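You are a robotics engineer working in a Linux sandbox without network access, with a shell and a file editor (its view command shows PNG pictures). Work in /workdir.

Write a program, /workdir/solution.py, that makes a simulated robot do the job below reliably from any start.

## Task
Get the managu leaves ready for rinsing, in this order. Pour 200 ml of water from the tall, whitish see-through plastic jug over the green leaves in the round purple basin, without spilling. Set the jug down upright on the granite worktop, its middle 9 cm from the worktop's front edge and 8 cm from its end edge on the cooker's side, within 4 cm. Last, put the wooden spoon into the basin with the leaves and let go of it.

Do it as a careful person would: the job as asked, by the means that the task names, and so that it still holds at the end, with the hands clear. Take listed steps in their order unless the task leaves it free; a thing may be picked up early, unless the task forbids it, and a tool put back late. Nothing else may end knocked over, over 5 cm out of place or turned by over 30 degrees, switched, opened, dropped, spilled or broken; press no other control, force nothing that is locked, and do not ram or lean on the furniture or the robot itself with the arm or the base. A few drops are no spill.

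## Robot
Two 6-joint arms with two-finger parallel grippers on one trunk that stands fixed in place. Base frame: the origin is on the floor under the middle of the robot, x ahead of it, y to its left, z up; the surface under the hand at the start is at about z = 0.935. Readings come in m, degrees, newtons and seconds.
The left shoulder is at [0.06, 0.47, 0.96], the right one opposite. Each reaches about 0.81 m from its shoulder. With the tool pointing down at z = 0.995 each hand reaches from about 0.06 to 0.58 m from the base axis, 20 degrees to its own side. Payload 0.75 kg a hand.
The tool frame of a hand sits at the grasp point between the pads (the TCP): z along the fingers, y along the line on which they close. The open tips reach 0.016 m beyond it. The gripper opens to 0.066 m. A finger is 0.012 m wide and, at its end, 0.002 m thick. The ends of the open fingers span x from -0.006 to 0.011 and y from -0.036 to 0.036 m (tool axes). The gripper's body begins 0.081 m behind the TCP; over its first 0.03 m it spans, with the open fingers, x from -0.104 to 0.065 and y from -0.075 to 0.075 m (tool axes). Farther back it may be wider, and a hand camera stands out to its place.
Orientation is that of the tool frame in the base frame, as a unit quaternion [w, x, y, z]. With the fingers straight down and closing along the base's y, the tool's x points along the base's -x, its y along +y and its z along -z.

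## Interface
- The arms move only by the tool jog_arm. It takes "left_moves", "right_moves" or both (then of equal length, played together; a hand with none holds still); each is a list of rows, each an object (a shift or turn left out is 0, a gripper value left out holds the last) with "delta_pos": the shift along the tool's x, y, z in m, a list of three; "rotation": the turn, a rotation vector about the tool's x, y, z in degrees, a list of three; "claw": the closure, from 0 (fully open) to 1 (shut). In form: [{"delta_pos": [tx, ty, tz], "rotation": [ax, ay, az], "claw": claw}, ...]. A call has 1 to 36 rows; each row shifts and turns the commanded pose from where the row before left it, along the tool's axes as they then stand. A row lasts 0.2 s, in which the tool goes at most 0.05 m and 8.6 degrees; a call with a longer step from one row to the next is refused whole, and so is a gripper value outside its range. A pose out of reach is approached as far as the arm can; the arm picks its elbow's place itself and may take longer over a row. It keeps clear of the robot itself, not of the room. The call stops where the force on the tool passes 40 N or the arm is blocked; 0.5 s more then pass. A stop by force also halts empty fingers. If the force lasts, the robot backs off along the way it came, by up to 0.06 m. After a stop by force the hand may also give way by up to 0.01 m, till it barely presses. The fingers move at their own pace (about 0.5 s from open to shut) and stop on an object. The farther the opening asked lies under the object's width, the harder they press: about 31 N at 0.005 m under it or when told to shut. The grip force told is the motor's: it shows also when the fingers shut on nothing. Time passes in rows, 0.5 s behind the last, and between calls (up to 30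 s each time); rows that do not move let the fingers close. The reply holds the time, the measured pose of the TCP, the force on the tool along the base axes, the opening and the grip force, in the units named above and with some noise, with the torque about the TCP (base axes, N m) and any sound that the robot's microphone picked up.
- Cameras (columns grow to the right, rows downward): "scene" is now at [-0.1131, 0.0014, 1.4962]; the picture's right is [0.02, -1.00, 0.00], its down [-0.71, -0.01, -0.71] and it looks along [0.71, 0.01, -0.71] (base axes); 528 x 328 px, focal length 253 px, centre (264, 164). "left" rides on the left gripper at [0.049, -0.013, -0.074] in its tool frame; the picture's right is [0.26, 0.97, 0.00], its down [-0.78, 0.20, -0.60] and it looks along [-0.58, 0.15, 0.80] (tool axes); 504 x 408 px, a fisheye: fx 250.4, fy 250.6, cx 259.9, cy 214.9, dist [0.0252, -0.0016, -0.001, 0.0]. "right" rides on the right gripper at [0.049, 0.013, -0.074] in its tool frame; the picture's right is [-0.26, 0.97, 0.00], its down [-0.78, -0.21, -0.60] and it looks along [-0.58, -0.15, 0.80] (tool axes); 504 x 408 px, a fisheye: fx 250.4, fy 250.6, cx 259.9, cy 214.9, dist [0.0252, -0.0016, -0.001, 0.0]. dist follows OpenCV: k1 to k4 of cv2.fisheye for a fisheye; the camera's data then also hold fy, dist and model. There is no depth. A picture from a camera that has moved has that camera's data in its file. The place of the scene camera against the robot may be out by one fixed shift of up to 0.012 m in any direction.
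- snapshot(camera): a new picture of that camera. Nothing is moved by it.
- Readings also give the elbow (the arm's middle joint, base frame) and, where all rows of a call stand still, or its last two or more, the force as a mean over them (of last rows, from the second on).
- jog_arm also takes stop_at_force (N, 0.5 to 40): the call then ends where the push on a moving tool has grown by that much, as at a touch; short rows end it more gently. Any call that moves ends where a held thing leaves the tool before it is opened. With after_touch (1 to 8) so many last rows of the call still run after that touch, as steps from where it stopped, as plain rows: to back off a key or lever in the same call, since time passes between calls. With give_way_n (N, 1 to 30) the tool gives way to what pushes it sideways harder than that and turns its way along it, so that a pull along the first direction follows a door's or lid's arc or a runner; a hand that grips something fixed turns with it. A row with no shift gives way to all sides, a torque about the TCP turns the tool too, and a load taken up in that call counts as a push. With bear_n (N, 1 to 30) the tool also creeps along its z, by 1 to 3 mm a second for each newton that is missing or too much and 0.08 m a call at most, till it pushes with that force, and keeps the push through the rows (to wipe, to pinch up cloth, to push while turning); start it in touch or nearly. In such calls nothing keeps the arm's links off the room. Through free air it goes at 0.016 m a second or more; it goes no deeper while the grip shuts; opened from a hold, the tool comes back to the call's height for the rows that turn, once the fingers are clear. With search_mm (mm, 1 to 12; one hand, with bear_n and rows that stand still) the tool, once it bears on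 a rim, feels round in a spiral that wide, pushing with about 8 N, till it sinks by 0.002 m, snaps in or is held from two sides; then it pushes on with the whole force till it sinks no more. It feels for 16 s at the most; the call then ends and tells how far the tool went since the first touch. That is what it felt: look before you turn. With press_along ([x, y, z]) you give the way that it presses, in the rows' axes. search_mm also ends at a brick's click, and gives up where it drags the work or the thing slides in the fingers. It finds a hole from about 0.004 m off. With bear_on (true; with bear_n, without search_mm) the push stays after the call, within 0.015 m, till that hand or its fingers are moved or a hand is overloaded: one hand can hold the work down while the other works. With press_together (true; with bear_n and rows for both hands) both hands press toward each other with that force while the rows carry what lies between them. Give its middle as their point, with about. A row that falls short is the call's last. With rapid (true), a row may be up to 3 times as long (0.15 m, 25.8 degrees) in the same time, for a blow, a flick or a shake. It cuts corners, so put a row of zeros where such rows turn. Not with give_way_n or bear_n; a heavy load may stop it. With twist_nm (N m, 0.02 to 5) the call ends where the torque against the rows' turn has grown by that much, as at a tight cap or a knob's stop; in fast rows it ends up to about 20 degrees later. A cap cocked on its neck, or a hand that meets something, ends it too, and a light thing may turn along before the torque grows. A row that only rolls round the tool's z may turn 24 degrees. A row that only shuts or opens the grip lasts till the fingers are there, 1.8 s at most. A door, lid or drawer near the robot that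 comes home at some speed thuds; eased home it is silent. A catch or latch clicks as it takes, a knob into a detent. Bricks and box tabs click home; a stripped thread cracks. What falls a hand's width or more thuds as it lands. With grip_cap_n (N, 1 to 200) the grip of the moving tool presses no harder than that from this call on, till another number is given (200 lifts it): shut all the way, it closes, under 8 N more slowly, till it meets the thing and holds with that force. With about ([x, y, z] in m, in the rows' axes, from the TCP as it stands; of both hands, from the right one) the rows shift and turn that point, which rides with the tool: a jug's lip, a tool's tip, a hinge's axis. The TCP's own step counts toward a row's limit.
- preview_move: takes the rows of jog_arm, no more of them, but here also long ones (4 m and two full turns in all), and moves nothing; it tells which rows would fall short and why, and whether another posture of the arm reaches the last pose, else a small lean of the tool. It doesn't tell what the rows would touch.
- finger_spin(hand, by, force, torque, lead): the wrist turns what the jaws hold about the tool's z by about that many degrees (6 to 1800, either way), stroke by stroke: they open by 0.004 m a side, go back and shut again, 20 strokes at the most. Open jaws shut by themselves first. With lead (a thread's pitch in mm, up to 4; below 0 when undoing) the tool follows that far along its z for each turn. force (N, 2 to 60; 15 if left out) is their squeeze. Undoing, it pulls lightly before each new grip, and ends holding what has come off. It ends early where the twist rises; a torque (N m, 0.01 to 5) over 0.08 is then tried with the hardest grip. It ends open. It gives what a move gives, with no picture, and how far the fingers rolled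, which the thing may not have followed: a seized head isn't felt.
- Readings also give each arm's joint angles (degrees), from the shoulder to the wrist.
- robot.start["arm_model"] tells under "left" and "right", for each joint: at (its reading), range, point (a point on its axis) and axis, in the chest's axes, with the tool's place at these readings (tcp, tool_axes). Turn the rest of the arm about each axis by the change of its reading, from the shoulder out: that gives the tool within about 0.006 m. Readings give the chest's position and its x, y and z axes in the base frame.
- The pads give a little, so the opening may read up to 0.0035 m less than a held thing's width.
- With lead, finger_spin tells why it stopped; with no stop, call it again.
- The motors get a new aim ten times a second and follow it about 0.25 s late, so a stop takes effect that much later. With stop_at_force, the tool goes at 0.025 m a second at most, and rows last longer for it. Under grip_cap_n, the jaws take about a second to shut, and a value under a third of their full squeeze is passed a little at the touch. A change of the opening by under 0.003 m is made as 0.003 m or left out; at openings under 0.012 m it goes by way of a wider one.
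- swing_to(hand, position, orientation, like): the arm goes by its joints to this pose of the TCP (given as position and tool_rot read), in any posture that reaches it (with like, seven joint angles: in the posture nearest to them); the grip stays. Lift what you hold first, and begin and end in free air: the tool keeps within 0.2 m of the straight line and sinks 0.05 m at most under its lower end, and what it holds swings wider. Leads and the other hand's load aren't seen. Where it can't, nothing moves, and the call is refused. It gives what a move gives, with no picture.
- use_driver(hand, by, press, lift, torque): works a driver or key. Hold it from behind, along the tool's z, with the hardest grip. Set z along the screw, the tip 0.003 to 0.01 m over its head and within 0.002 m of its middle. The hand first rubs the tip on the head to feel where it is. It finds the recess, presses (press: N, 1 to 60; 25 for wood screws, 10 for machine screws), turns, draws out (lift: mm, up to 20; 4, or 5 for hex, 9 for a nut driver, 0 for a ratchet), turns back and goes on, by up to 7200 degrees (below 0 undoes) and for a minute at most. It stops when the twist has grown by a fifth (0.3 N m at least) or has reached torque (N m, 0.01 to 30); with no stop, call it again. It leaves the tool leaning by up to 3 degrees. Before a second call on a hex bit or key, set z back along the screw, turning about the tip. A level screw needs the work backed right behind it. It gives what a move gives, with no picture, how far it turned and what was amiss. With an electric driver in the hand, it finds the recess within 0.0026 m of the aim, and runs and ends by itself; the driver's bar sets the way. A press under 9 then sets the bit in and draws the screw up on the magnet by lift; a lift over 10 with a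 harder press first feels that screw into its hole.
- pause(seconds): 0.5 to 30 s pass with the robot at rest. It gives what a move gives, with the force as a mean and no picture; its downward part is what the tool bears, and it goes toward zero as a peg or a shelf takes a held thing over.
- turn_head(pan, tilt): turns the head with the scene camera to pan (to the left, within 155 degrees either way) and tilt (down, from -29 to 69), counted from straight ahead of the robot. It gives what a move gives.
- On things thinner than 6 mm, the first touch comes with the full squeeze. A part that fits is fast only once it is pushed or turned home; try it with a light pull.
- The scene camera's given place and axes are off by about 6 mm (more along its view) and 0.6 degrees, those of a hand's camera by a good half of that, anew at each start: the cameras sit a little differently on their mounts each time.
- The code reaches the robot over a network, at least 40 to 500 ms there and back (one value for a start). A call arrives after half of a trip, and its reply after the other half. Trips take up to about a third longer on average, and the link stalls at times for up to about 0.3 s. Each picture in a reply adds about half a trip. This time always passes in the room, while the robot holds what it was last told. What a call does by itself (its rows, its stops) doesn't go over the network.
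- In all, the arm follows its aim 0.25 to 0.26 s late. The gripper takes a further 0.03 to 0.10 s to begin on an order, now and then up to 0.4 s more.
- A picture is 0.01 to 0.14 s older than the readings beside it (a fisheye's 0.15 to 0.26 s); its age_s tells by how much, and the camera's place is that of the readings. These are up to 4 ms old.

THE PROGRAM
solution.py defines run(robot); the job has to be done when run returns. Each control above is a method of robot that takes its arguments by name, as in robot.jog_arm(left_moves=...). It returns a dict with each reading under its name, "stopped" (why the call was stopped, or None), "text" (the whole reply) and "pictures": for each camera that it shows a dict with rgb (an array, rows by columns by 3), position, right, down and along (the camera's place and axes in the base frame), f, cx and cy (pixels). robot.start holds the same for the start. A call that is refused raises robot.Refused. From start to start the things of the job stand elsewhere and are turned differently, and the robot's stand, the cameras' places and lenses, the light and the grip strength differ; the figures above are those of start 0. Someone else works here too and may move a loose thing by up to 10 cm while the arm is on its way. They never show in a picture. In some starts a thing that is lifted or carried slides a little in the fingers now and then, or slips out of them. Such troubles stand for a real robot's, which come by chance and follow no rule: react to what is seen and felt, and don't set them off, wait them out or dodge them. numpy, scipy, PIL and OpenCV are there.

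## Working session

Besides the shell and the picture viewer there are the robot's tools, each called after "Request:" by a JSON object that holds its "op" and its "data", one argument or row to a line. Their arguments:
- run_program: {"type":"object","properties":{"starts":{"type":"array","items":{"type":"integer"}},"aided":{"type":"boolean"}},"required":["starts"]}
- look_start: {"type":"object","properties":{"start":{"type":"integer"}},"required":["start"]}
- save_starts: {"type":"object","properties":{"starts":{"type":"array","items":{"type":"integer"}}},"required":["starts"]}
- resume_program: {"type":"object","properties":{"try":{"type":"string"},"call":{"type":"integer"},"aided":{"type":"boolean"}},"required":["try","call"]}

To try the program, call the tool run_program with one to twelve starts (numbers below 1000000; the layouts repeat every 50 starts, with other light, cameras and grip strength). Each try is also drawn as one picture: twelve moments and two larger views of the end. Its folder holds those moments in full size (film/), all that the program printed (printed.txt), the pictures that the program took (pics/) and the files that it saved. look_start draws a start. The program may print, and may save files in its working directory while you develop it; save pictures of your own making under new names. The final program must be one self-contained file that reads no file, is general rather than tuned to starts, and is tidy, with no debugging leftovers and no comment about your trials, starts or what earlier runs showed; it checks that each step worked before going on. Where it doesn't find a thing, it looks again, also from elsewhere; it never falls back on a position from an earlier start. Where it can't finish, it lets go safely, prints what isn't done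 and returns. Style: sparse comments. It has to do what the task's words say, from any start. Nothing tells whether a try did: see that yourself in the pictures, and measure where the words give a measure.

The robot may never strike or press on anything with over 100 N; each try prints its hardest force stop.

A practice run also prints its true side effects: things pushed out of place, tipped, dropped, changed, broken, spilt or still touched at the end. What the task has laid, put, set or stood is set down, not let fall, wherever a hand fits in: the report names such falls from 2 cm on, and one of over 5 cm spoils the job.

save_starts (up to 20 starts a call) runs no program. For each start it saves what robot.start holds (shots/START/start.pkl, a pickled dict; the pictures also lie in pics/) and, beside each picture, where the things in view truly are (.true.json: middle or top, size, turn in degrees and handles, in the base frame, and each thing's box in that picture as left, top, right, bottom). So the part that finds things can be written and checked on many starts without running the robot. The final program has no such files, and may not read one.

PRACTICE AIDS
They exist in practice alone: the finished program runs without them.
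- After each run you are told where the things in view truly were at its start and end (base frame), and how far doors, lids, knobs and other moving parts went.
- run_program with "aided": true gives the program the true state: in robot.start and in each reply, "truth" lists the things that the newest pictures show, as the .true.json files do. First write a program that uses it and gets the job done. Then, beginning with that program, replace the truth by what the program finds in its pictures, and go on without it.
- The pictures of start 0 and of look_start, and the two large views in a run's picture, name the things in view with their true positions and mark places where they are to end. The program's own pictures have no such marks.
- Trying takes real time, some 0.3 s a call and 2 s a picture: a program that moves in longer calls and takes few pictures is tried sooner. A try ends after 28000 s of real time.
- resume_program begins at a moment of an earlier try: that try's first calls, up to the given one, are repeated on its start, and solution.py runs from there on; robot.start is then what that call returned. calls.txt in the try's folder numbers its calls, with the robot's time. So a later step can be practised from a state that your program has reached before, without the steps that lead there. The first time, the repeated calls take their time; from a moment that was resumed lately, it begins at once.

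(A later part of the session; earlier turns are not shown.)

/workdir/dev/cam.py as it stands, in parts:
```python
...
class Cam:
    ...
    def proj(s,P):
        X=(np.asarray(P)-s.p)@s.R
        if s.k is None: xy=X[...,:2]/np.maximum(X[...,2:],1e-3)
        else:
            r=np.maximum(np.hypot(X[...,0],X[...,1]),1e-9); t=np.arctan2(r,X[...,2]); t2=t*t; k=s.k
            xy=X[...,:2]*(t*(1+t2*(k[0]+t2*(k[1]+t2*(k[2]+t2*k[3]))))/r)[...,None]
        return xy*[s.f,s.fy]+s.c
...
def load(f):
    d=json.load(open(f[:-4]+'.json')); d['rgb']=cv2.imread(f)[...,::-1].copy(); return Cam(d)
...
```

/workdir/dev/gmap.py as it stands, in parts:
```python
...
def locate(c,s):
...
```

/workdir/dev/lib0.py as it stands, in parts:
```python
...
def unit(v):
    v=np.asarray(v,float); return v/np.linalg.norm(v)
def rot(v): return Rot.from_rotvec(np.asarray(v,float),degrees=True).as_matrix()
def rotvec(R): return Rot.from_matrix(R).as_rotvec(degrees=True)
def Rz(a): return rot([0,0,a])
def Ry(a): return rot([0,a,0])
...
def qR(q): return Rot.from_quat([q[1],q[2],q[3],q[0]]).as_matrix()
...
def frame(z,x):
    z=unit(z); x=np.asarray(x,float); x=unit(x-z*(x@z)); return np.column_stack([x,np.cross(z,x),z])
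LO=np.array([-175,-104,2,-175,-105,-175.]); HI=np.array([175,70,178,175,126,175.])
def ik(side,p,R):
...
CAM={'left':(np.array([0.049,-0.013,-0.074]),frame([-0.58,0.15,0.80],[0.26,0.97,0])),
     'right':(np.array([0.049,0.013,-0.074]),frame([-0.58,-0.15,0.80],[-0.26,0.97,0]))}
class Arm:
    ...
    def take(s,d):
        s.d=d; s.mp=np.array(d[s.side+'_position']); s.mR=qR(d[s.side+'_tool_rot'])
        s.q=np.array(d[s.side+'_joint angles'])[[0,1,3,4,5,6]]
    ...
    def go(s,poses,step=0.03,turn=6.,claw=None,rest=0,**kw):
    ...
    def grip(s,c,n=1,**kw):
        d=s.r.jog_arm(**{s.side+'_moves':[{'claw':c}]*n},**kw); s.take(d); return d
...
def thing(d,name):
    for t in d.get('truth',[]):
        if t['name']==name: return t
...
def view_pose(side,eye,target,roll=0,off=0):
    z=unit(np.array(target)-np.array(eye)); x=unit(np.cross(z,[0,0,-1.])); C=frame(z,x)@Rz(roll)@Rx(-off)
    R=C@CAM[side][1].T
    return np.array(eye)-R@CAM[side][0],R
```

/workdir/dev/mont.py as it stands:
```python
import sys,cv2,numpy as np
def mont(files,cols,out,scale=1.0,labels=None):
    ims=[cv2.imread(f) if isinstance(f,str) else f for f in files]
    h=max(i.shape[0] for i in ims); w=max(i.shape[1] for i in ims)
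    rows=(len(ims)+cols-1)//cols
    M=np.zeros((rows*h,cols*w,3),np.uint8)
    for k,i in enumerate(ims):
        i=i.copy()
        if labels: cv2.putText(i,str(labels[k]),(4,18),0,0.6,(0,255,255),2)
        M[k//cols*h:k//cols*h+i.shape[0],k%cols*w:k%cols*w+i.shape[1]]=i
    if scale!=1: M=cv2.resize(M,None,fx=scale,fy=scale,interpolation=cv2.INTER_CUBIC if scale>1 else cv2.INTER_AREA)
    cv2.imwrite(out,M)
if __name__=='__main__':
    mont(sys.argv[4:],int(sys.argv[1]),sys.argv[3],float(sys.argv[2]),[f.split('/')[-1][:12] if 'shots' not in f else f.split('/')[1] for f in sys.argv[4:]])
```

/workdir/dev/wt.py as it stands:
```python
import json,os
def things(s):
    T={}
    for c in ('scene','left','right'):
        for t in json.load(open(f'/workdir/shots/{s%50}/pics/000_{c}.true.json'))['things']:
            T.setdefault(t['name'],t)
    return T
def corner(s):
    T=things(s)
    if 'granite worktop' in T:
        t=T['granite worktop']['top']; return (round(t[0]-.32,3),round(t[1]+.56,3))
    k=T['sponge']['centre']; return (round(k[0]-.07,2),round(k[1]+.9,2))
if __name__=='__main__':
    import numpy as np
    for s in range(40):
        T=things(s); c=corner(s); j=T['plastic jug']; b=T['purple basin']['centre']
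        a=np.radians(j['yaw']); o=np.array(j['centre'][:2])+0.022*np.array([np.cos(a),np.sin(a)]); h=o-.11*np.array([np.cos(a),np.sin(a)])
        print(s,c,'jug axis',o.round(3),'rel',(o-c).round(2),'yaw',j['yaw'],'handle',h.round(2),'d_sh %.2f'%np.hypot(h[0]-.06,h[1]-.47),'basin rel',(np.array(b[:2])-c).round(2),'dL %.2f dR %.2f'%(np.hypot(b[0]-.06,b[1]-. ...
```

View /workdir/dev/a.png

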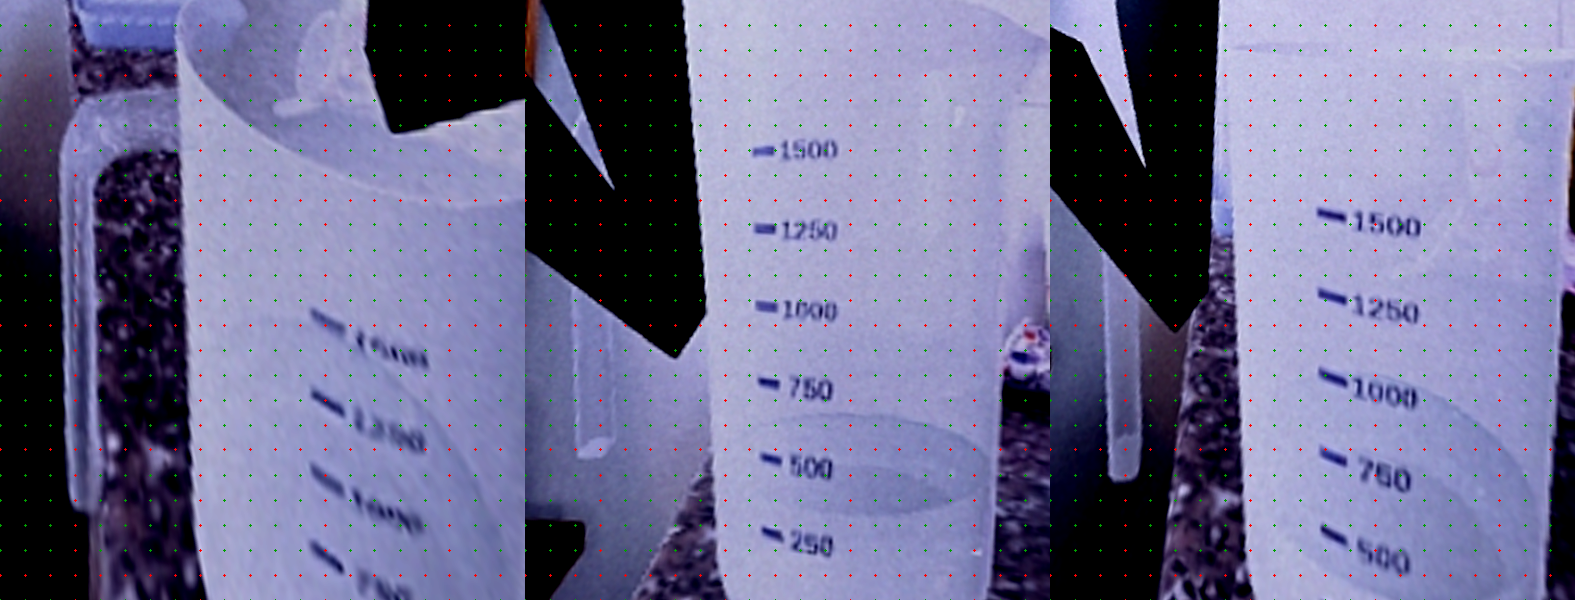

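```bash
cd /workdir; cat >> dev/lib0.py <<'E'
def fk(side,q,full=False):
    s=-1 if side=='left' else 1
    S=np.array([0.06,-0.47*s,0.96]); A=Rz(s*q[0]); e=S+A@Ry(q[1])@[0.0596,0,0.3]; F=A@Ry(q[1]+q[2]); w=e+0.3*F[:,2]
    R=F@Rz(s*q[3])@Ry(q[4])@Rz(s*q[5]); p=w+0.1997*R[:,2]
    return (p,R,e,w) if full else (p,R)
def box(x,y,z,n=3):
    return np.array(np.meshgrid(np.linspace(*x,n),np.linspace(*y,n),np.linspace(*z,n))).reshape(3,-1).T
HAND=np.vstack([box((-.01,.012),(-.04,.04),(-.02,.016)),box((-.03,.03),(-.07,.07),(-.08,-.04)),box((-.104,.065),(-.075,.075),(-.11,-.081),5),box((-.13,.05),(-.05,.05),(-.17,-.11),4),box((-.04,.04),(-.04,.04),(-.23,-.17))])
def clearance(side,q,cyl):
    p,R,e,w=fk(side,q,True); P=HAND@R.T+p; F=e+np.linspace(0,1,6)[:,None]*(w-e)
    def dist(P):
        d=P[:,2]-0.935
        for x,y,r,top in cyl:
            a=np.hypot(P[:,0]-x,P[:,1]-y)-r; b=P[:,2]-top
            d=np.minimum(d,np.where((a>0)&(b>0),np.hypot(a,b),np.maximum(a,b)))
        return d.min()
    return min(dist(P),dist(F)-0.04)
def qpath(side,q0,q1):
    n=max(2,int(np.abs(q1-q0).max()/4)+1)
    return [q0+(q1-q0)*t for t in np.linspace(0,1,n+1)[1:]]
def goq(A,q1,cyl,**kw):
    q0=A.q.copy(); best=None
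    for up in (0,1,2):
        if up==0: way=[q0,q1]
        else:
            lift=np.array([0,-10,-12,0,0,0])*up; way=[q0,np.clip(q0+lift,LO+3,HI-3),np.clip(q1+lift,LO+3,HI-3),q1]
        Q=[q for a,b in zip(way,way[1:]) for q in qpath(A.side,a,b)]
        c=min(clearance(A.side,q,cyl) for q in Q)
        if c>0.02: break
    else:
        print('no path'); return None
    A.p,A.R=A.mp.copy(),A.mR.copy()
    return A.go([fk(A.side,q) for q in Q],step=0.045,turn=8,**kw)
E
cat > dev/e3.py <<'E'
def run(robot):
    L=Arm(robot,'left')
    t=thing(robot.start,'plastic jug'); c=np.array(t['centre']); o=c+Rz(t['yaw'])@[0.022,0,0]; b=thing(robot.start,'purple basin')['centre']
    cyl=[(o[0],o[1],.08,1.15),(*(o+Rz(t['yaw'])@[-.09,0,0])[:2],.03,1.15),(b[0],b[1],.135,1.055),(b[0]+.27,b[1],.15,1.15)]
    rng=np.random.default_rng(1); Q=[]
    while len(Q)<22:
        q=rng.uniform([-10,-60,20,-120,20,-168],[65,45,140,120,115,168]); p,R=fk('left',q)
        cp=p+R@CAM['left'][0]; C=R@CAM['left'][1]
        d=o-cp; n=np.linalg.norm(d); v=C.T@d/n
        if not(.17<n<.33) or abs(v[0])>.35 or not(-.5<v[1]<0.1) or v[2]<.7 or d[2]/n>-.3: continue
        if clearance('left',q,cyl)<.04: continue
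        Q.append(q)
    log=[]
    while Q:
        i=int(np.argmin([np.abs(q-L.q).sum() for q in Q])); q=Q.pop(i)
        if goq(L,q,cyl,rest=2) is None: continue
        s=robot.snapshot(camera='left'); log.append((L.d,s['pictures']['left']))
    pickle.dump(log,open('log.pkl','wb'))
E
cat dev/lib0.py dev/e3.py > solution.py
```

```text
(no output)
```

Request:
{"op": "run_program", "data": {
  "starts": [0,10,27],
  "aided": true
}}

```text
start 0: the program ran to its end; ended at 95 s after 47 calls; force stops 0; side effects: none; picture: runs/005_start0/film.png
truly, at the start (base frame, m): plastic jug middle [0.469, 0.314, 1.041], turned -86.0 degrees; purple basin middle [0.44, 0.039, 0.993], turned 88.0 degrees; granite worktop top [0.61, -0.18, 0.935], turned -180.0 degrees; wooden spoon middle [0.45, -0.25, 0.943], turned 180.0 degrees; sponge middle [0.36, -0.52, 0.951]; enamel mug middle [0.4, -0.4, 0.975], turned -140.0 degrees; cereal bowl middle [0.41, -0.66, 0.969], turned -180.0 degrees; enamel mug middle [0.53, -0.38, 0.975], turned -60.0 degrees; kettle switch middle [0.583, -0.647, 0.973], turned to 0.0 degrees (shut 0.0, open 14.0); kettle lid middle [0.681, -0.595, 1.15], turned to -0.0 degrees (shut 0.0, open 82.0); kettle middle [0.68, -0.623, 1.049], turned -90.0 degrees
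truly, at the end (base frame, m): plastic jug middle [0.469, 0.314, 1.041], turned -86.0 degrees; purple basin middle [0.44, 0.039, 0.993], turned 88.0 degrees; granite worktop top [0.61, -0.18, 0.935], turned -180.0 degrees; wooden spoon middle [0.45, -0.25, 0.943], turned 180.0 degrees; sponge middle [0.36, -0.52, 0.951]; enamel mug middle [0.4, -0.4, 0.975], turned -140.0 degrees; cereal bowl middle [0.41, -0.66, 0.969], turned -180.0 degrees; enamel mug middle [0.53, -0.38, 0.975], turned -60.0 degrees; kettle switch middle [0.583, -0.647, 0.973], turned to 0.0 degrees (shut 0.0, open 14.0); kettle lid middle [0.681, -0.595, 1.15], turned to -0.0 degrees (shut 0.0, open 82.0); kettle middle [0.68, -0.623, 1.049], turned -90.0 degrees; clear plastic tub middle [0.846, 0.294, 0.956], turned -179.0 degrees
truly, parts that move: kettle switch turns from 0 (shut) to 14 (open) degrees: 0 at the start, 0 to 0 on the way, 0 at the end; kettle lid turns from 0 (shut) to 82 (open) degrees: -0 at the start, -0 to -0 on the way, -0 at the end

start 10: the program ran to its end; ended at 98 s after 45 calls; force stops 0; side effects: none; picture: runs/005_start10/film.png
truly, at the start (base frame, m): plastic jug middle [0.434, 0.323, 1.041], turned 9.0 degrees; purple basin middle [0.365, -0.013, 0.993], turned -178.0 degrees; wooden spoon middle [0.4, -0.25, 0.943], turned 180.0 degrees; sponge middle [0.31, -0.52, 0.951]; enamel mug middle [0.35, -0.4, 0.975], turned -140.0 degrees; enamel mug middle [0.48, -0.38, 0.975], turned -60.0 degrees; cereal bowl middle [0.36, -0.66, 0.969], turned -180.0 degrees; kettle switch middle [0.533, -0.647, 0.973], turned to 0.0 degrees (shut 0.0, open 14.0); kettle lid middle [0.631, -0.595, 1.15], turned to -0.0 degrees (shut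 0.0, open 82.0); kettle middle [0.63, -0.623, 1.049], turned -90.0 degrees; kettle base middle [0.63, -0.592, 0.946], turned -90.0 degrees; top counter drawer middle [0.487, -0.472, 0.765], slid to 0.0 (shut 0.0, open 0.4)
truly, at the end (base frame, m): plastic jug middle [0.434, 0.323, 1.041], turned 9.0 degrees; purple basin middle [0.365, -0.013, 0.993], turned -178.0 degrees; wooden spoon middle [0.4, -0.25, 0.943], turned 180.0 degrees; sponge middle [0.31, -0.52, 0.951]; enamel mug middle [0.35, -0.4, 0.975], turned -140.0 degrees; enamel mug middle [0.48, -0.38, 0.975], turned -60.0 degrees; cereal bowl middle [0.36, -0.66, 0.969], turned -180.0 degrees; kettle switch middle [0.533, -0.647, 0.973], turned to 0.0 degrees (shut 0.0, open 14.0); kettle lid middle [0.631, -0.595, 1.15], turned to -0.0 degrees (shut 0.0, open 82.0); kettle middle [0.63, -0.623, 1.049], turned -90.0 degrees; kettle base middle [0.63, -0.592, 0.946], turned -90.0 degrees; top counter drawer middle [0.487, -0.472, 0.765], slid to 0.0 (shut 0.0, open 0.4)
truly, parts that move: kettle switch turns from 0 (shut) to 14 (open) degrees: 0 at the start, 0 to 0 on the way, 0 at the end; kettle lid turns from 0 (shut) to 82 (open) degrees: -0 at the start, -0 to -0 on the way, -0 at the end; top counter drawer slides from 0 (shut) to 400 (open) mm: 0 at the start, 0 to 0 on the way, 0 at the end

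start 27: the program ran to its end; ended at 85 s after 45 calls; force stops 0; side effects: none; picture: runs/005_start27/film.png
truly, at the start (base frame, m): plastic jug middle [0.386, 0.13, 1.041], turned -175.0 degrees; purple basin middle [0.424, -0.103, 0.993], turned -180.0 degrees; granite worktop top [0.56, -0.33, 0.935], turned -180.0 degrees; wooden spoon middle [0.36, -0.331, 0.943], turned -8.0 degrees; enamel mug middle [0.35, -0.55, 0.975], turned -140.0 degrees; enamel mug middle [0.48, -0.53, 0.975], turned -60.0 degrees; sponge middle [0.31, -0.67, 0.951]; small burner cap middle [0.401, 0.638, 0.83], turned 180.0 degrees; cereal bowl middle [0.36, -0.81, 0.969], turned -180.0 degrees; small plastic cup middle [0.596, -0.26, 0.986], turned 180.0 degrees; front right ring knob middle [0.267, 0.59, 0.767], turned to 0.0 degrees (shut 0.0, open 160.0); kettle lid middle [0.631, -0.745, 1.15], turned to -0.0 degrees (shut 0.0, open 82.0); kettle switch middle [0.533, -0.797, 0.973], turned to 0.0 degrees (shut 0.0, open 14.0); pan support middle [0.541, 0.644, 0.828], turned -180.0 degrees; cutlery caddy middle [0.66, -0.268, 1.007], turned -180.0 degrees
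truly, at the end (base frame, m): plastic jug middle [0.386, 0.13, 1.041], turned -175.0 degrees; purple basin middle [0.424, -0.103, 0.993], turned -180.0 degrees; granite worktop top [0.56, -0.33, 0.935], turned -180.0 degrees; wooden spoon middle [0.36, -0.331, 0.943], turned -8.0 degrees; enamel mug middle [0.35, -0.55, 0.975], turned -140.0 degrees; enamel mug middle [0.48, -0.53, 0.975], turned -60.0 degrees; sponge middle [0.31, -0.67, 0.951]; cereal bowl middle [0.36, -0.81, 0.969], turned -180.0 degrees; small plastic cup middle [0.596, -0.26, 0.986], turned 180.0 degrees; kettle lid middle [0.631, -0.745, 1.15], turned to -0.0 degrees (shut 0.0, open 82.0); kettle switch middle [0.533, -0.797, 0.973], turned to 0.0 degrees (shut 0.0, open 14.0); cutlery caddy middle [0.66, -0.268, 1.007], turned -180.0 degrees
truly, parts that move: front right ring knob turns from 0 (shut) to 160 (open) degrees: 0 at the start, 0 to 0 on the way, 0 at the end; kettle lid turns from 0 (shut) to 82 (open) degrees: -0 at the start, -0 to -0 on the way, -0 at the end; kettle switch turns from 0 (shut) to 14 (open) degrees: 0 at the start, 0 to 0 on the way, 0 at the end
```

```bash
cd /workdir; cat > dev/t.py <<'E'
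exec(open('dev/gmap.py').read().split("if __name__")[0])
D={}
for s in (0,10,27):
    log=pickle.load(open(f'runs/005_start{s}/log.pkl','rb')); D[s]=[]
    for d,p in log:
        c=Cam(p); c1=locate(c,s); q=np.array(d['left_joint angles'])[[0,1,3,4,5,6]]
        if c1 is not None and c1.n>30: D[s].append((q,c,c1,d))
    print(s,len(log),len(D[s]))
pickle.dump(D,open('dev/D.pkl','wb'))
mont([p['rgb'][...,::-1] for d,p in pickle.load(open(f'runs/005_start10/log.pkl','rb'))[::2]],4,'dev/a.png',0.75,list(range(0,22,2)))
E
python3 dev/t.py; cat > dev/t2.py <<'E'
exec(open('dev/gmap.py').read().split("if __name__")[0])
D=pickle.load(open('dev/D.pkl','rb'))
for s in D:
    def res(x):
        out=[]
        for q,c,c1,d in D[s]:
            p0,R0=fk('left',q); p1,R1=fk('left',q+x[:6])
            dR=R1@R0.T; cp=p1+dR@(c.p-p0)+R1@x[6:9]+x[12:15]; cR=dR@c.R@rot(x[9:12])
            out.append(np.r_[(cp-c1.p)*1000,rotvec(cR@c1.R.T)])
        return np.array(out)
    r=least_squares(lambda x:np.r_[(res(x)/[2,2,2,.5,.5,.5]).ravel(),x/([4]*6+[.004]*3+[.4]*3+[.01]*3)],np.zeros(15))
    print(s,r.x.round(3)); print('raw rms',res(np.zeros(15)).std(0).round(1),'mean',res(np.zeros(15)).mean(0).round(1),'fit rms',res(r.x).std(0).round(2))
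    if s==0:
        for (q,c,c1,d),e in zip(D[s],res(r.x)):
            T=qR(d['left_tool_rot']); tcp=np.array(d['left_position']); a=c1.err
            print(q.round(0),'tcp',((c.p+a[:3]+rot(a[3:])@(tcp-c.p)-tcp)*1000).round(0),a[3:].round(1),'res',e.round(1))
E
python3 dev/t2.py
```

```text
0 22 22
10 22 22
27 22 19
0 [-0.667 -0.195  0.154 -2.318 -2.871 -6.092  0.    -0.001 -0.     0.041 -0.404 -0.21  -0.011 -0.008 -0.003]
raw rms [3.3 3.8 5.  2.  1.2 1.7] mean [ 6.2  3.4  0.8 -4.5  5.   2.6] fit rms [0.96 1.97 1.29 0.31 0.19 0.15]
[  8. -14.  77.  24.  96. -24.] tcp [ 0. -0. -1.] [ 3.  -5.2 -2.6] res [-0.1  1.2 -1.1 -0.4 -0.1 -0.2]
[ 21.   8.  49.  23. 111.  35.] tcp [ 2. -3. -3.] [ 0.5 -5.6 -2.9] res [ 0.5 -0.4  1.5 -0.3  0.   0. ]
[ 33.  -1.  61.  -3. 108.  28.] tcp [ 1. -4. -1.] [ 1.4 -4.1 -4.4] res [ 1.4  1.3  1.6 -0.3  0.1 -0.1]
[ 38. -12.  76.   3.  84.  91.] tcp [ 3. -3.  2.] [ 2.3 -6.2 -3.4] res [ 0.3 -0.4  2.1 -0.1  0.   0. ]
[ 50. -21.  90. -19.  84.  66.] tcp [ 1. -8.  3.] [ 2.7 -4.5 -4.8] res [ 0.5  0.8  1.7 -0.1 -0.1  0. ]
[ 26. -27. 101.  14.  68.  68.] tcp [ 2. -1.  3.] [ 3.5 -6.7 -2.7] res [-0.3  0.3  0.2 -0.2  0.1 -0. ]
[ 29. -33. 107.   0.  50.  66.] tcp [-2. -3.  6.] [ 5.1 -6.4 -2.2] res [ 0.3  1.2  0.4 -0.2 -0.   0. ]
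[ 33. -48. 123.  -0.  54.  74.] tcp [-0. -4.  7.] [ 4.  -6.4 -2.6] res [-1.1 -0.1 -1.6  0.2 -0.1  0. ]
[ 16. -44. 127.  18.  45.  18.] tcp [-2.  0.  5.] [ 5.5 -6.  -1.7] res [-0.1  0.1 -1.7 -0.   0.1 -0.3]
[ -2. -45. 139.  62.  60.  35.] tcp [ 1.  6. -4.] [ 5.5 -6.2  0.9] res [-2.4 -2.6 -2.1  0.   0.1 -0.5]
[  8. -24.  91.  29.  81.  78.] tcp [3. 1. 1.] [ 3.9 -6.4 -1.4] res [-1.4  0.7 -0.4 -0.1 -0.  -0.1]
[  9. -39. 118.  26.  42. 128.] tcp [-4.  5.  5.] [ 6.8 -5.9  0.3] res [ 0.9 -0.7 -0.5 -0.1  0.4 -0.2]
[ 11. -50. 125.   5.  39. 159.] tcp [-5.  2.  7.] [ 7.2 -5.  -0.4] res [ 0.4 -0.6 -0.3  0.1  0.4 -0. ]
[ 66. -27. 119. -30.  59. 130.] tcp [ 0. -9.  4.] [ 2.1 -4.8 -5.4] res [-2.  -3.6  1.   0.1 -0.5 -0.1]
[ 54. -40. 122. -22.  80. -10.] tcp [-0. -8.  2.] [ 2.1 -3.  -5.4] res [ 0.2 -0.   0.3  0.1 -0.3 -0.2]
[ 46. -46. 136. -56.  50.  15.] tcp [ -8. -10.   3.] [ 5.9 -2.3 -4.4] res [ 1.3 -1.2  0.8  0.1 -0.3 -0.1]
[  64.  -44.  130.  -52.   57. -127.] tcp [-6. -9.  5.] [ 5.1 -4.3 -3.8] res [-0.3 -1.8  2.1 -0.1 -0.2 -0.1]
[  24.  -50.  130.  -30.   25. -132.] tcp [-9. -5.  7.] [ 7.3 -4.5 -1. ] res [ 0.  -1.  -0.2  0.   0.1 -0.1]
[  -9.  -34.  117.   24.   54. -136.] tcp [-6.  7.  3.] [ 7.4 -3.1 -1.6] res [ 1.  -0.8 -2.  -0.1  0.1 -0.3]
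[   0.  -30.  106.   18.   60. -112.] tcp [-4.  6.  3.] [ 6.6 -3.9 -1.9] res [ 0.4 -1.2 -1.5 -0.1  0.  -0.2]
[  2.  -1.  60.  19.  85. 151.] tcp [-0.  4.  3.] [ 5.7 -4.9 -1.8] res [ 0.   2.4 -0.6 -0.5 -0.  -0. ]
[ 11.  21.  27.   6. 108. 160.] tcp [ 0. -0.  2.] [ 5.2 -4.3 -3.2] res [ 0.9  6.7  0.5 -1.3  0.   0.1]
10 [-0.586  0.02  -0.081 -2.109  1.486  1.801 -0.008  0.006  0.005  0.244 -0.143 -0.173  0.004 -0.007 -0.004]
raw rms [5.5 7.  5.8 0.6 0.9 0.7] mean [-7.6  1.1 10.7 -1.2 -0.9 -2.7] fit rms [0.97 2.63 1.68 0.39 0.23 0.13]
27 [-1.733  0.075 -0.298  0.883 -0.39   0.686 -0.001 -0.    -0.001 -0.164  0.147  0.101 -0.008 -0.004 -0.002]
raw rms [2.5 3.7 1.5 0.4 0.4 0.3] mean [ 3.2 -4.1 -1.1  1.2 -0.4 -2.1] fit rms [1.56 1.36 0.93 0.3  0.29 0.11]
```

View /workdir/dev/a.png

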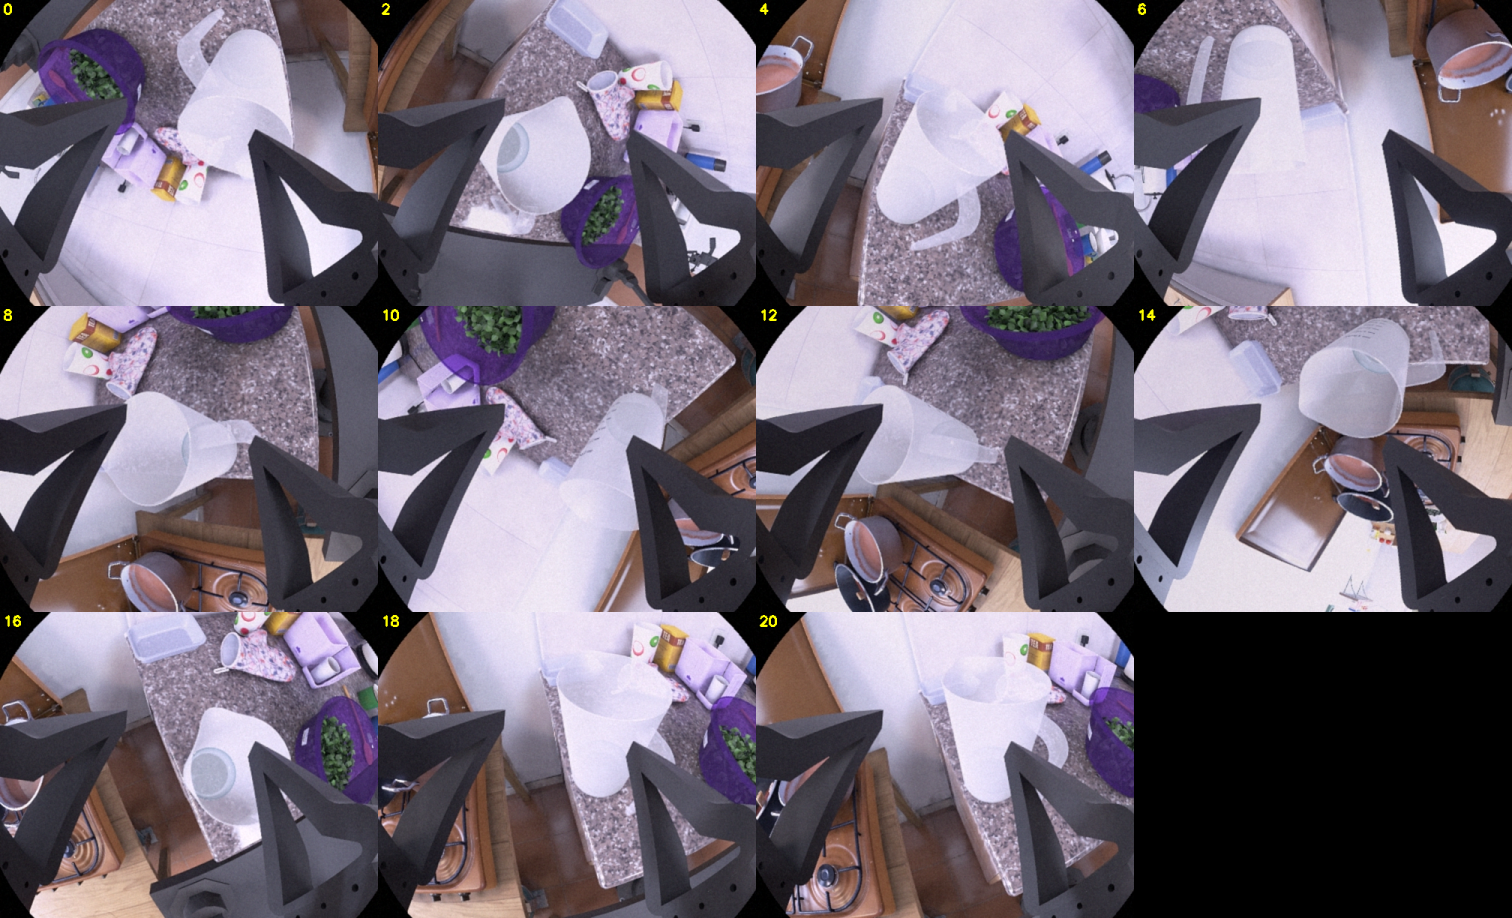

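```bash
cd /workdir; cat > dev/t.py <<'E'
exec(open('dev/gmap.py').read().split("if __name__")[0])
from wt import things
from scipy.ndimage import map_coordinates, gaussian_filter1d
D=pickle.load(open('dev/D.pkl','rb'))
def samp(c,P):
    uv=c.proj(P); g=c.rgb.astype(np.float32).mean(-1)
    v=map_coordinates(g,[uv[...,1],uv[...,0]],order=1,cval=np.nan); return v
O={}
zs=np.arange(0.002,0.213,0.005); rs=np.arange(0.03,0.085,0.0003)
for s in D:
    t=things(s)['plastic jug']; o0=np.array(t['centre'])+Rz(t['yaw'])@[.022,0,0]; o0[2]=.935; o=o0+[.007,.010,0]
    for it in range(4):
        A=[];B=[];Z=[]
        for q,c0,c,d in D[s]:
            v=(c.p-o); dist=np.hypot(v[0],v[1])
            if dist<.13: continue
            for sg in (1,-1):
                for z in zs:
                    r=.049+.013*z/.212; ca=(r+.013/.212*(v[2]-z))/dist
                    a=np.arctan2(v[1],v[0])+sg*np.arccos(ca); n=np.array([np.cos(a),np.sin(a),0])
                    if n@(Rz(t['yaw'])@[1,0,0])>.7 and z>.16: continue
                    rr=r+np.arange(-.009,.0091,.0003)/(1+(it>0)); val=samp(c,o+rr[:,None]*n+[0,0,z])
                    if np.isnan(val).any() or val[:10].mean()<130 or val[:10].std()>4: continue
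                    g=-np.gradient(gaussian_filter1d(val,1.5)); k=np.argmax(g)
                    if val[:10].mean()-val[-10:].mean()<35: continue
                    A.append(n[:2]);B.append(rr[k]);Z.append(z)
        A,B,Z=map(np.array,(A,B,Z)); m=(Z>.012)
        r=least_squares(lambda x:(A@x[:2]+x[2]+x[3]*Z/.212-B)[m]*1000,[0,0,.049,.013],loss='cauchy',f_scale=.4)
        o=o+[*r.x[:2],0]
    O[s]=o; print(s,'offset',o-o0,r.x[2:],len(B),np.median(abs(r.fun)))
    print(np.array([np.median((B-A@r.x[:2])[Z==z]) for z in zs[[0,1,2,3,5,10,15,20,25,30,35,38,40,41]]])*1000)
pickle.dump(O,open('dev/O.pkl','wb'))
def plane(c,o,ex,ez,a0,a1,z0,z1,res=0.0004):
    A,Z=np.meshgrid(np.arange(a0,a1,res),np.arange(z1,z0,-res))
    uv=c.proj(o+A[...,None]*ex+Z[...,None]*ez).astype(np.float32)
    im=cv2.remap(c.rgb,uv[...,0],uv[...,1],cv2.INTER_CUBIC)[...,::-1].astype(np.float32)
    return np.clip((im-90)*1.55,0,255).astype(np.uint8)
def grid(im,a0,a1,z0,z1,res=0.0004):
    im=np.ascontiguousarray(im,np.uint8)
    for a in np.arange(np.ceil(a0*100),a1*100):
        for z in np.arange(np.ceil(z0*100),z1*100):
            cv2.circle(im,(int(round((a/100-a0)/res)),int(round((z1-z/100)/res))),1,(0,0,255) if a%5==0 or z%5==0 else (0,160,0),-1)
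    return im
side=[];top=[]
for s in D:
    R=Rz(things(s)['plastic jug']['yaw'])
    for q,c0,c,d in D[s]:
        v=R.T@(c.p-O[s]-R@[-.1,0,.14])
        side.append((abs(unit(v)[1]),plane(c,O[s],R[:,0],R[:,2],-.13,-.04,.02,.22)))
        if c.p[2]>1.25: top.append(plane(c,O[s]+[0,0,.212],R[:,0],R[:,1],-.13,.09,-.1,.1))
side.sort(key=lambda a:-a[0]); print([round(a[0],2) for a in side[:8]],len(top))
cv2.imwrite('dev/a.png',np.hstack([grid(a[1],-.13,-.04,.02,.22) for a in side[:4]]+[grid(np.median(top,0),-.13,.09,-.1,.1)[:500]]))
E
python3 dev/t.py
```

```text
0 offset [0.0019 0.0108 0.    ] [0.0521 0.0095] 1164 0.3368992744546585
[51.3726 52.1292 52.5868 52.7426 53.2074 54.2904 55.5222 56.6054 57.6883 58.9226 59.9309 60.626  61.0893 61.845 ]
10 offset [-0.0032  0.0067  0.    ] [0.0522 0.0093] 1094 0.401734242436641
[51.5981 52.2805 52.5766 52.9021 53.6461 54.5153 55.3811 56.7563 57.6969 58.8459 60.0821 60.5507 61.5457 62.073 ]
27 offset [0.0076 0.0052 0.    ] [0.0524 0.009 ] 1159 0.3417234546959219
[51.6677 52.2813 52.7329 53.3391 53.5778 54.5834 55.6703 56.7531 57.8364 59.0692 59.626  60.3214 60.7846 60.9437]
[np.float64(0.97), np.float64(0.97), np.float64(0.95), np.float64(0.94), np.float64(0.94), np.float64(0.89), np.float64(0.88), np.float64(0.82)] 31
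```

View /workdir/dev/a.png

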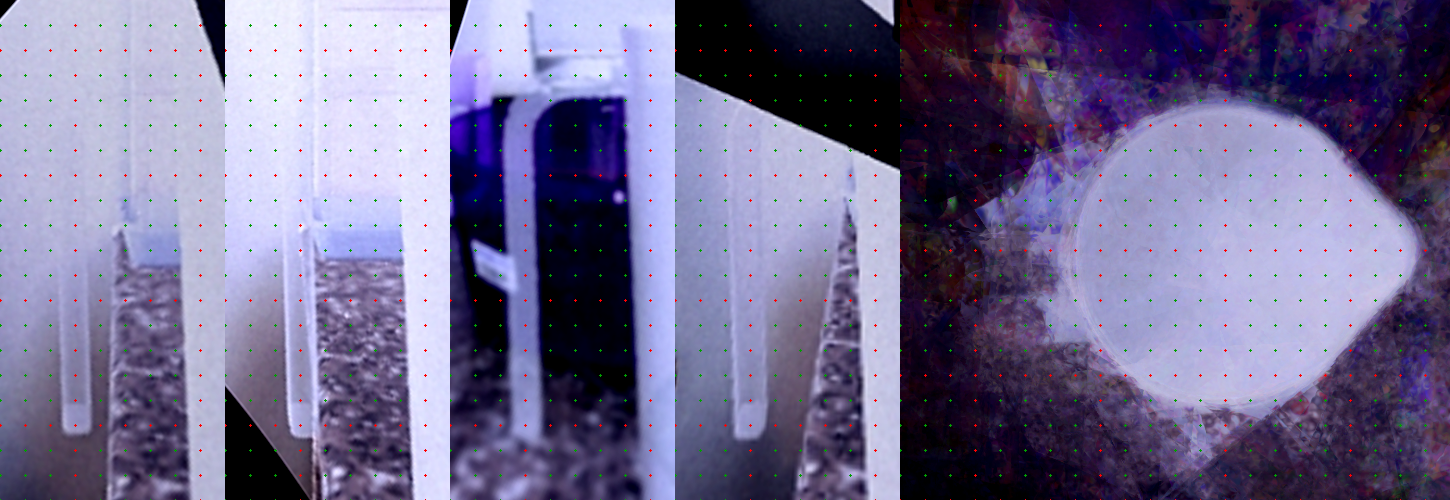

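```bash
cd /workdir; cat > dev/e4.py <<'E'
CAL={0:(np.array([-0.667,-0.195,0.154,-2.318,-2.871,-6.092]),np.array([-0.011-.002,-0.008-.006,-0.003]))}
def cmd(p,R,near):
    dq,sh=CAL[0]; Q=ik('left',p-sh,R)
    if not Q: raise RuntimeError(f'no ik {p}')
    q=min(Q,key=lambda q:np.abs(q-near).sum())-dq
    return q
def true_pose(A):
    dq,sh=CAL[0]; p0,R0=fk('left',A.q); p1,R1=fk('left',A.q+dq); return A.mp+p1-p0+sh,R1@R0.T@A.mR
def jugstate(robot,A,tag,cam='scene'):
    d=robot.snapshot(camera=cam); t=thing(d,'plastic jug'); p,R=true_pose(A)
    print(tag,'jug',t and {k:t[k] for k in t if k not in('name',)},'tcp',p,'open',A.d['left_opening'],A.d['left_grasp_force'],'F',A.d['left_ft_force'],A.d['left_ft_torque'],'q',A.q, [k for k in A.d if 'sound' in k or 'hear' in k])
def line(A,p,R,settle=0,n=8,**kw):
    p0,R0=true_pose(A); v=rotvec(R0.T@R); q=A.q; P=[]
    for t in np.linspace(0,1,n+1)[1:]:
        q=cmd(p0+(p-p0)*t,R0@rot(v*t),q); P.append(fk('left',q))
    A.p,A.R=A.mp.copy(),A.mR.copy(); d=A.go(P,**kw)
    for i in range(settle):
        A.p,A.R=A.mp.copy(),A.mR.copy(); d=A.go(P[-1:],rest=1)
    return d
def run(robot):
    L=Arm(robot,'left')
    t=thing(robot.start,'plastic jug'); c=np.array(t['centre']); Rj=Rz(t['yaw']); o=c+Rj@[0.0166,0,0]; o[2]=.935; b=thing(robot.start,'purple basin')['centre']
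    cyl=[(o[0],o[1],.07,1.15),(*(o+Rj@[-.09,0,0])[:2],.02,1.15),(b[0],b[1],.135,1.055)]
    beta=BETA
    z=np.array([0,np.cos(np.radians(beta)),-np.sin(np.radians(beta))]); G=frame(z,[0,0,-1]); g=np.array([-.102,0,ZG])+z*DEEP
    R=Rj@G; p=o+Rj@g
    q=cmd(p-R[:,2]*.08,R,L.q); print(q)
    goq(L,q,cyl,claw=0.3); line(L,p-R[:,2]*.06,R,1); robot.snapshot(camera='left')
    line(L,p,R,1,step=.01); jugstate(robot,L,'at'); robot.snapshot(camera='left')
    L.grip(1.0,3); jugstate(robot,L,'shut'); robot.snapshot(camera='left')
    line(L,p+[0,0,.05],R,step=.005); jugstate(robot,L,'lift'); robot.snapshot(camera='left')
    L.take(robot.pause(seconds=5)); jugstate(robot,L,'wait')
E
(echo "BETA=30;ZG=0.15;DEEP=0.005"; cat dev/lib0.py dev/e4.py) > solution.py
```

```text
(no output)
```

Request:
{"op": "run_program", "data": {
  "starts": [0],
  "aided": true
}}

```text
start 0: the program ran to its end; ended at 21 s after 15 calls; force stops 0; side effects: jug is still touched; picture: runs/006_start0/film.png
truly, at the start (base frame, m): plastic jug middle [0.469, 0.314, 1.041], turned -86.0 degrees; purple basin middle [0.44, 0.039, 0.993], turned 88.0 degrees; granite worktop top [0.61, -0.18, 0.935], turned -180.0 degrees; wooden spoon middle [0.45, -0.25, 0.943], turned 180.0 degrees; sponge middle [0.36, -0.52, 0.951]; enamel mug middle [0.4, -0.4, 0.975], turned -140.0 degrees; cereal bowl middle [0.41, -0.66, 0.969], turned -180.0 degrees; enamel mug middle [0.53, -0.38, 0.975], turned -60.0 degrees; kettle switch middle [0.583, -0.647, 0.973], turned to 0.0 degrees (shut 0.0, open 14.0); kettle lid middle [0.681, -0.595, 1.15], turned to -0.0 degrees (shut 0.0, open 82.0); kettle middle [0.68, -0.623, 1.049], turned -90.0 degrees
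truly, at the end (base frame, m): plastic jug middle [0.485, 0.321, 1.065], turned -92.0 degrees; purple basin middle [0.44, 0.039, 0.993], turned 88.0 degrees; granite worktop top [0.61, -0.18, 0.935], turned -180.0 degrees; wooden spoon middle [0.45, -0.25, 0.943], turned 180.0 degrees; sponge middle [0.36, -0.52, 0.951]; enamel mug middle [0.4, -0.4, 0.975], turned -140.0 degrees; cereal bowl middle [0.41, -0.66, 0.969], turned -180.0 degrees; enamel mug middle [0.53, -0.38, 0.975], turned -60.0 degrees; kettle switch middle [0.583, -0.647, 0.973], turned to 0.0 degrees (shut 0.0, open 14.0); kettle lid middle [0.681, -0.595, 1.15], turned to -0.0 degrees (shut 0.0, open 82.0); clear plastic tub middle [0.846, 0.294, 0.956], turned -179.0 degrees; kettle middle [0.68, -0.623, 1.049], turned -90.0 degrees
truly, parts that move: kettle switch turns from 0 (shut) to 14 (open) degrees: 0 at the start, 0 to 0 on the way, 0 at the end; kettle lid turns from 0 (shut) to 82 (open) degrees: -0 at the start, -0 to -0 on the way, -0 at the end
[ 22.9951 -31.3212 125.4821 -38.6117  38.7645  55.076 ]
no path
at jug {'centre': [0.479, 0.311, 1.044], 'size': [0.192, 0.124, 0.212], 'yaw': -93.0, 'tilt': 3, 'foot_top_z': [0.932, 1.155]} tcp [0.4682 0.3989 1.081 ] open 0.0659 0.0 F [-12.3, 4.6, -4.8] [0.03, -0.05, -0.04] q [ 16.2 -16.8 122.4 -45.3  25.9  61.1] []
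shut jug {'centre': [0.477, 0.316, 1.041], 'size': [0.192, 0.124, 0.212], 'yaw': -94.0, 'tilt': 0, 'foot_top_z': [0.935, 1.147]} tcp [0.4686 0.3978 1.0819] open 0.0155 31.5 F [-9.2, 5.6, -0.1] [-0.29, -0.07, -0.42] q [ 16.4 -16.8 122.3 -46.2  26.   62.2] []
lift jug {'centre': [0.485, 0.322, 1.062], 'size': [0.192, 0.124, 0.212], 'yaw': -92.0, 'tilt': 8, 'foot_top_z': [0.943, 1.182]} tcp [0.4717 0.3989 1.1139] open 0.0159 31.0 F [0.0, 0.9, -14.9] [0.41, -0.29, -0.18] q [ 16.2 -16.8 114.5 -32.1  34.1  44.9] []
wait jug {'centre': [0.485, 0.321, 1.065], 'size': [0.192, 0.124, 0.212], 'yaw': -92.0, 'tilt': 8, 'foot_top_z': [0.946, 1.185]} tcp [0.4722 0.3989 1.1171] open 0.0159 31.1 F [1.3, -0.5, -10.8] [0.45, -0.12, -0.14] q [ 16.2 -16.9 114.2 -32.   34.2  44.8] []
```

```bash
cd /workdir; P=runs/006_start0/pics; python3 -c "
import cv2,glob,sys
sys.path.insert(0,'dev')
from mont import mont
L=sorted(glob.glob('$P/*left.png')); S=sorted(glob.glob('$P/*scene.png'))
mont([L[1],L[-1],cv2.resize(cv2.imread(S[-1])[50:186,50:218],None,fx=3,fy=3,interpolation=cv2.INTER_CUBIC)],3,'dev/a.png')"
```

```text
(no output)
```

View /workdir/dev/a.png

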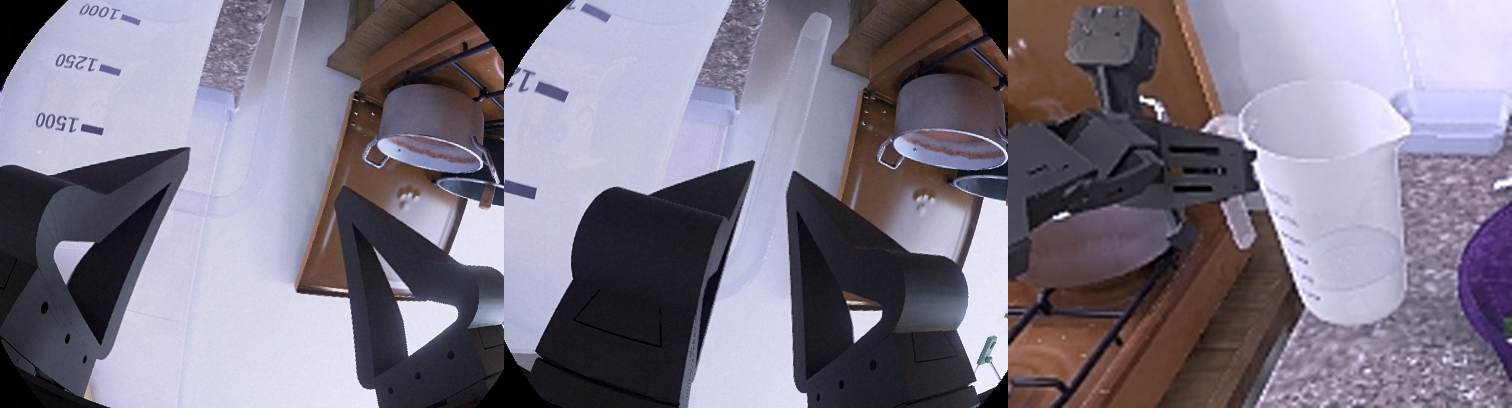

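```bash
cd /workdir; cat >> dev/lib0.py <<'E'
def margin(q): return min((q-LO).min(),(HI-q).min(),q[4]-10,q[2]-15)
def find_view(side,eye,target,cyl,near,offs=(15,5,25,-5)):
    best=None
    for off in offs:
        for roll in range(-180,180,15):
            p,R=view_pose(side,eye,target,roll,off)
            for q in ik(side,p,R):
                if margin(q)>5 and clearance(side,q,cyl)>.03:
                    c=np.abs(q-near).sum()+abs(off-offs[0])*8
                    if best is None or c<best[0]: best=(c,q)
    return best and best[1]
E
python3 - <<'E'
s=open('/workdir/dev/e4.py').read()
s=s[:s.index("    q=cmd(p-R[:,2]*.08")]+'''    q=cmd(p-R[:,2]*.12,R,L.q); print(q)
    L.go([(L.p+[-.06,.03,0],L.R)],claw=0.3)
    goq(L,q,cyl); line(L,p-R[:,2]*.06,R,1)
    line(L,p,R,1,step=.01); jugstate(robot,L,'at')
    L.grip(1.0,3); jugstate(robot,L,'shut')
    p,R=true_pose(L); G=Rj.T@R; g=Rj.T@(p-o)
    line(L,p+[0,0,.05],R,step=.005); jugstate(robot,L,'lift')
    lip=np.array([.077,0,.212]); psi=-135
    def tool(l,psi,th):
        Q=Rz(psi)@Ry(th); return l+Q@(g-lip),Q@G
    d=Rz(psi)@[1,0,0]; l=np.array([b[0],b[1],1.125])-.03*d
    A=Arm(robot,'right'); eye=l+d*.2+[0,0,.1]
    goq(A,find_view('right',eye,l-d*.08,[],A.q),[])
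    line(L,*tool(l+[0,0,.19]-.05*d,psi,0),step=.015,turn=3); jugstate(robot,L,'over')
    line(L,*tool(l+[0,0,.05],psi,45),step=.015,turn=3); jugstate(robot,L,'45','right')
    line(L,*tool(l,psi,60),step=.015,turn=2); jugstate(robot,L,'60','right')
    for th in range(62,78,2):
        p1,R1=fk('left',cmd(*tool(l,psi,th),L.q)); L.go([(p1,R1)],turn=.5,rest=5); jugstate(robot,L,th,'right')
    robot.snapshot(camera='scene')
    line(L,*tool(l+[0,0,.05],psi,45),step=.015,turn=3)
    line(L,*tool(l+[0,0,.19]-.05*d,psi,0),step=.015,turn=3); jugstate(robot,L,'over')
'''
s=s.replace("t and {k:t[k] for k in t if k not in('name',)}","t and [t[k] for k in t if k not in('name','size')]").replace("'tcp',p,","").replace("A.d['left_grasp_force'],'F',A.d['left_ft_force'],","")
open('/workdir/dev/e5.py','w').write(s)
E
(echo "BETA=30;ZG=0.15;DEEP=0.005"; cat dev/lib0.py dev/e5.py) > solution.py
```

```text
(no output)
```

Request:
{"op": "run_program", "data": {
  "starts": [0],
  "aided": true
}}

```text
start 0: the program crashed; ended at 21 s after 12 calls; force stops 0; side effects: jug is still touched; picture: runs/007_start0/film.png
truly, at the start (base frame, m): plastic jug middle [0.469, 0.314, 1.041], turned -86.0 degrees; purple basin middle [0.44, 0.039, 0.993], turned 88.0 degrees; granite worktop top [0.61, -0.18, 0.935], turned -180.0 degrees; wooden spoon middle [0.45, -0.25, 0.943], turned 180.0 degrees; sponge middle [0.36, -0.52, 0.951]; enamel mug middle [0.4, -0.4, 0.975], turned -140.0 degrees; cereal bowl middle [0.41, -0.66, 0.969], turned -180.0 degrees; enamel mug middle [0.53, -0.38, 0.975], turned -60.0 degrees; kettle switch middle [0.583, -0.647, 0.973], turned to 0.0 degrees (shut 0.0, open 14.0); kettle lid middle [0.681, -0.595, 1.15],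 turned to -0.0 degrees (shut 0.0, open 82.0); kettle middle [0.68, -0.623, 1.049], turned -90.0 degrees
truly, at the end (base frame, m): plastic jug middle [0.472, 0.32, 1.067], turned -85.0 degrees; purple basin middle [0.44, 0.039, 0.993], turned 88.0 degrees; granite worktop top [0.61, -0.18, 0.935], turned -180.0 degrees; wooden spoon middle [0.45, -0.25, 0.943], turned 180.0 degrees; small plastic cup middle [0.646, -0.11, 0.986], turned 180.0 degrees; cutlery caddy middle [0.71, -0.118, 1.007], turned -180.0 degrees; clear plastic tub middle [0.846, 0.294, 0.956], turned -179.0 degrees; oven mitt middle [0.725, 0.057, 0.954]; enamel mug middle [0.4, -0.4, 0.975], turned -140.0 degrees; enamel mug middle [0.53, -0.38, 0.975], turned -60.0 degrees
truly, parts that move: kettle switch turns from 0 (shut) to 14 (open) degrees: 0 at the start, 0 to 0 on the way, 0 at the end; kettle lid turns from 0 (shut) to 82 (open) degrees: -0 at the start, -0 to -0 on the way, -0 at the end
[ 28.4072 -37.6256 125.4079 -38.4373  47.1272  54.9636]
at jug [[0.47, 0.313, 1.042], -86.0, 1, [0.935, 1.149]] open 0.0459 [0.21, 0.15, 0.16] q [ 16.1 -16.9 122.4 -46.2  26.3  62.1] []
shut jug [[0.471, 0.316, 1.042], -84.0, 1, [0.934, 1.15]] open 0.0122 [-0.1, 0.06, -0.08] q [ 16.2 -16.9 122.3 -45.9  25.9  61.6] []
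lift jug [[0.472, 0.32, 1.066], -85.0, 6, [0.948, 1.183]] open 0.0122 [0.43, -0.35, -0.19] q [ 16.5 -16.9 114.7 -34.   33.8  46.9] []
Traceback (most recent call last):
  File "solution.py", line 163, in run
    line(L,*tool(l+[0,0,.19]-.05*d,psi,0),step=.015,turn=3); jugstate(robot,L,'over')
    ~~~~^^^^^^^^^^^^^^^^^^^^^^^^^^^^^^^^^^^^^^^^^^^^^^^^^^^
  File "solution.py", line 138, in line
    q=cmd(p0+(p-p0)*t,R0@rot(v*t),q); P.append(fk('left',q))
  File "solution.py", line 127, in cmd
    if not Q: raise RuntimeError(f'no ik {p}')
              ^^^^^^^^^^^^^^^^^^^^^^^^^^^^^^^^
RuntimeError: no ik [0.6268 0.2178 1.2509]
```

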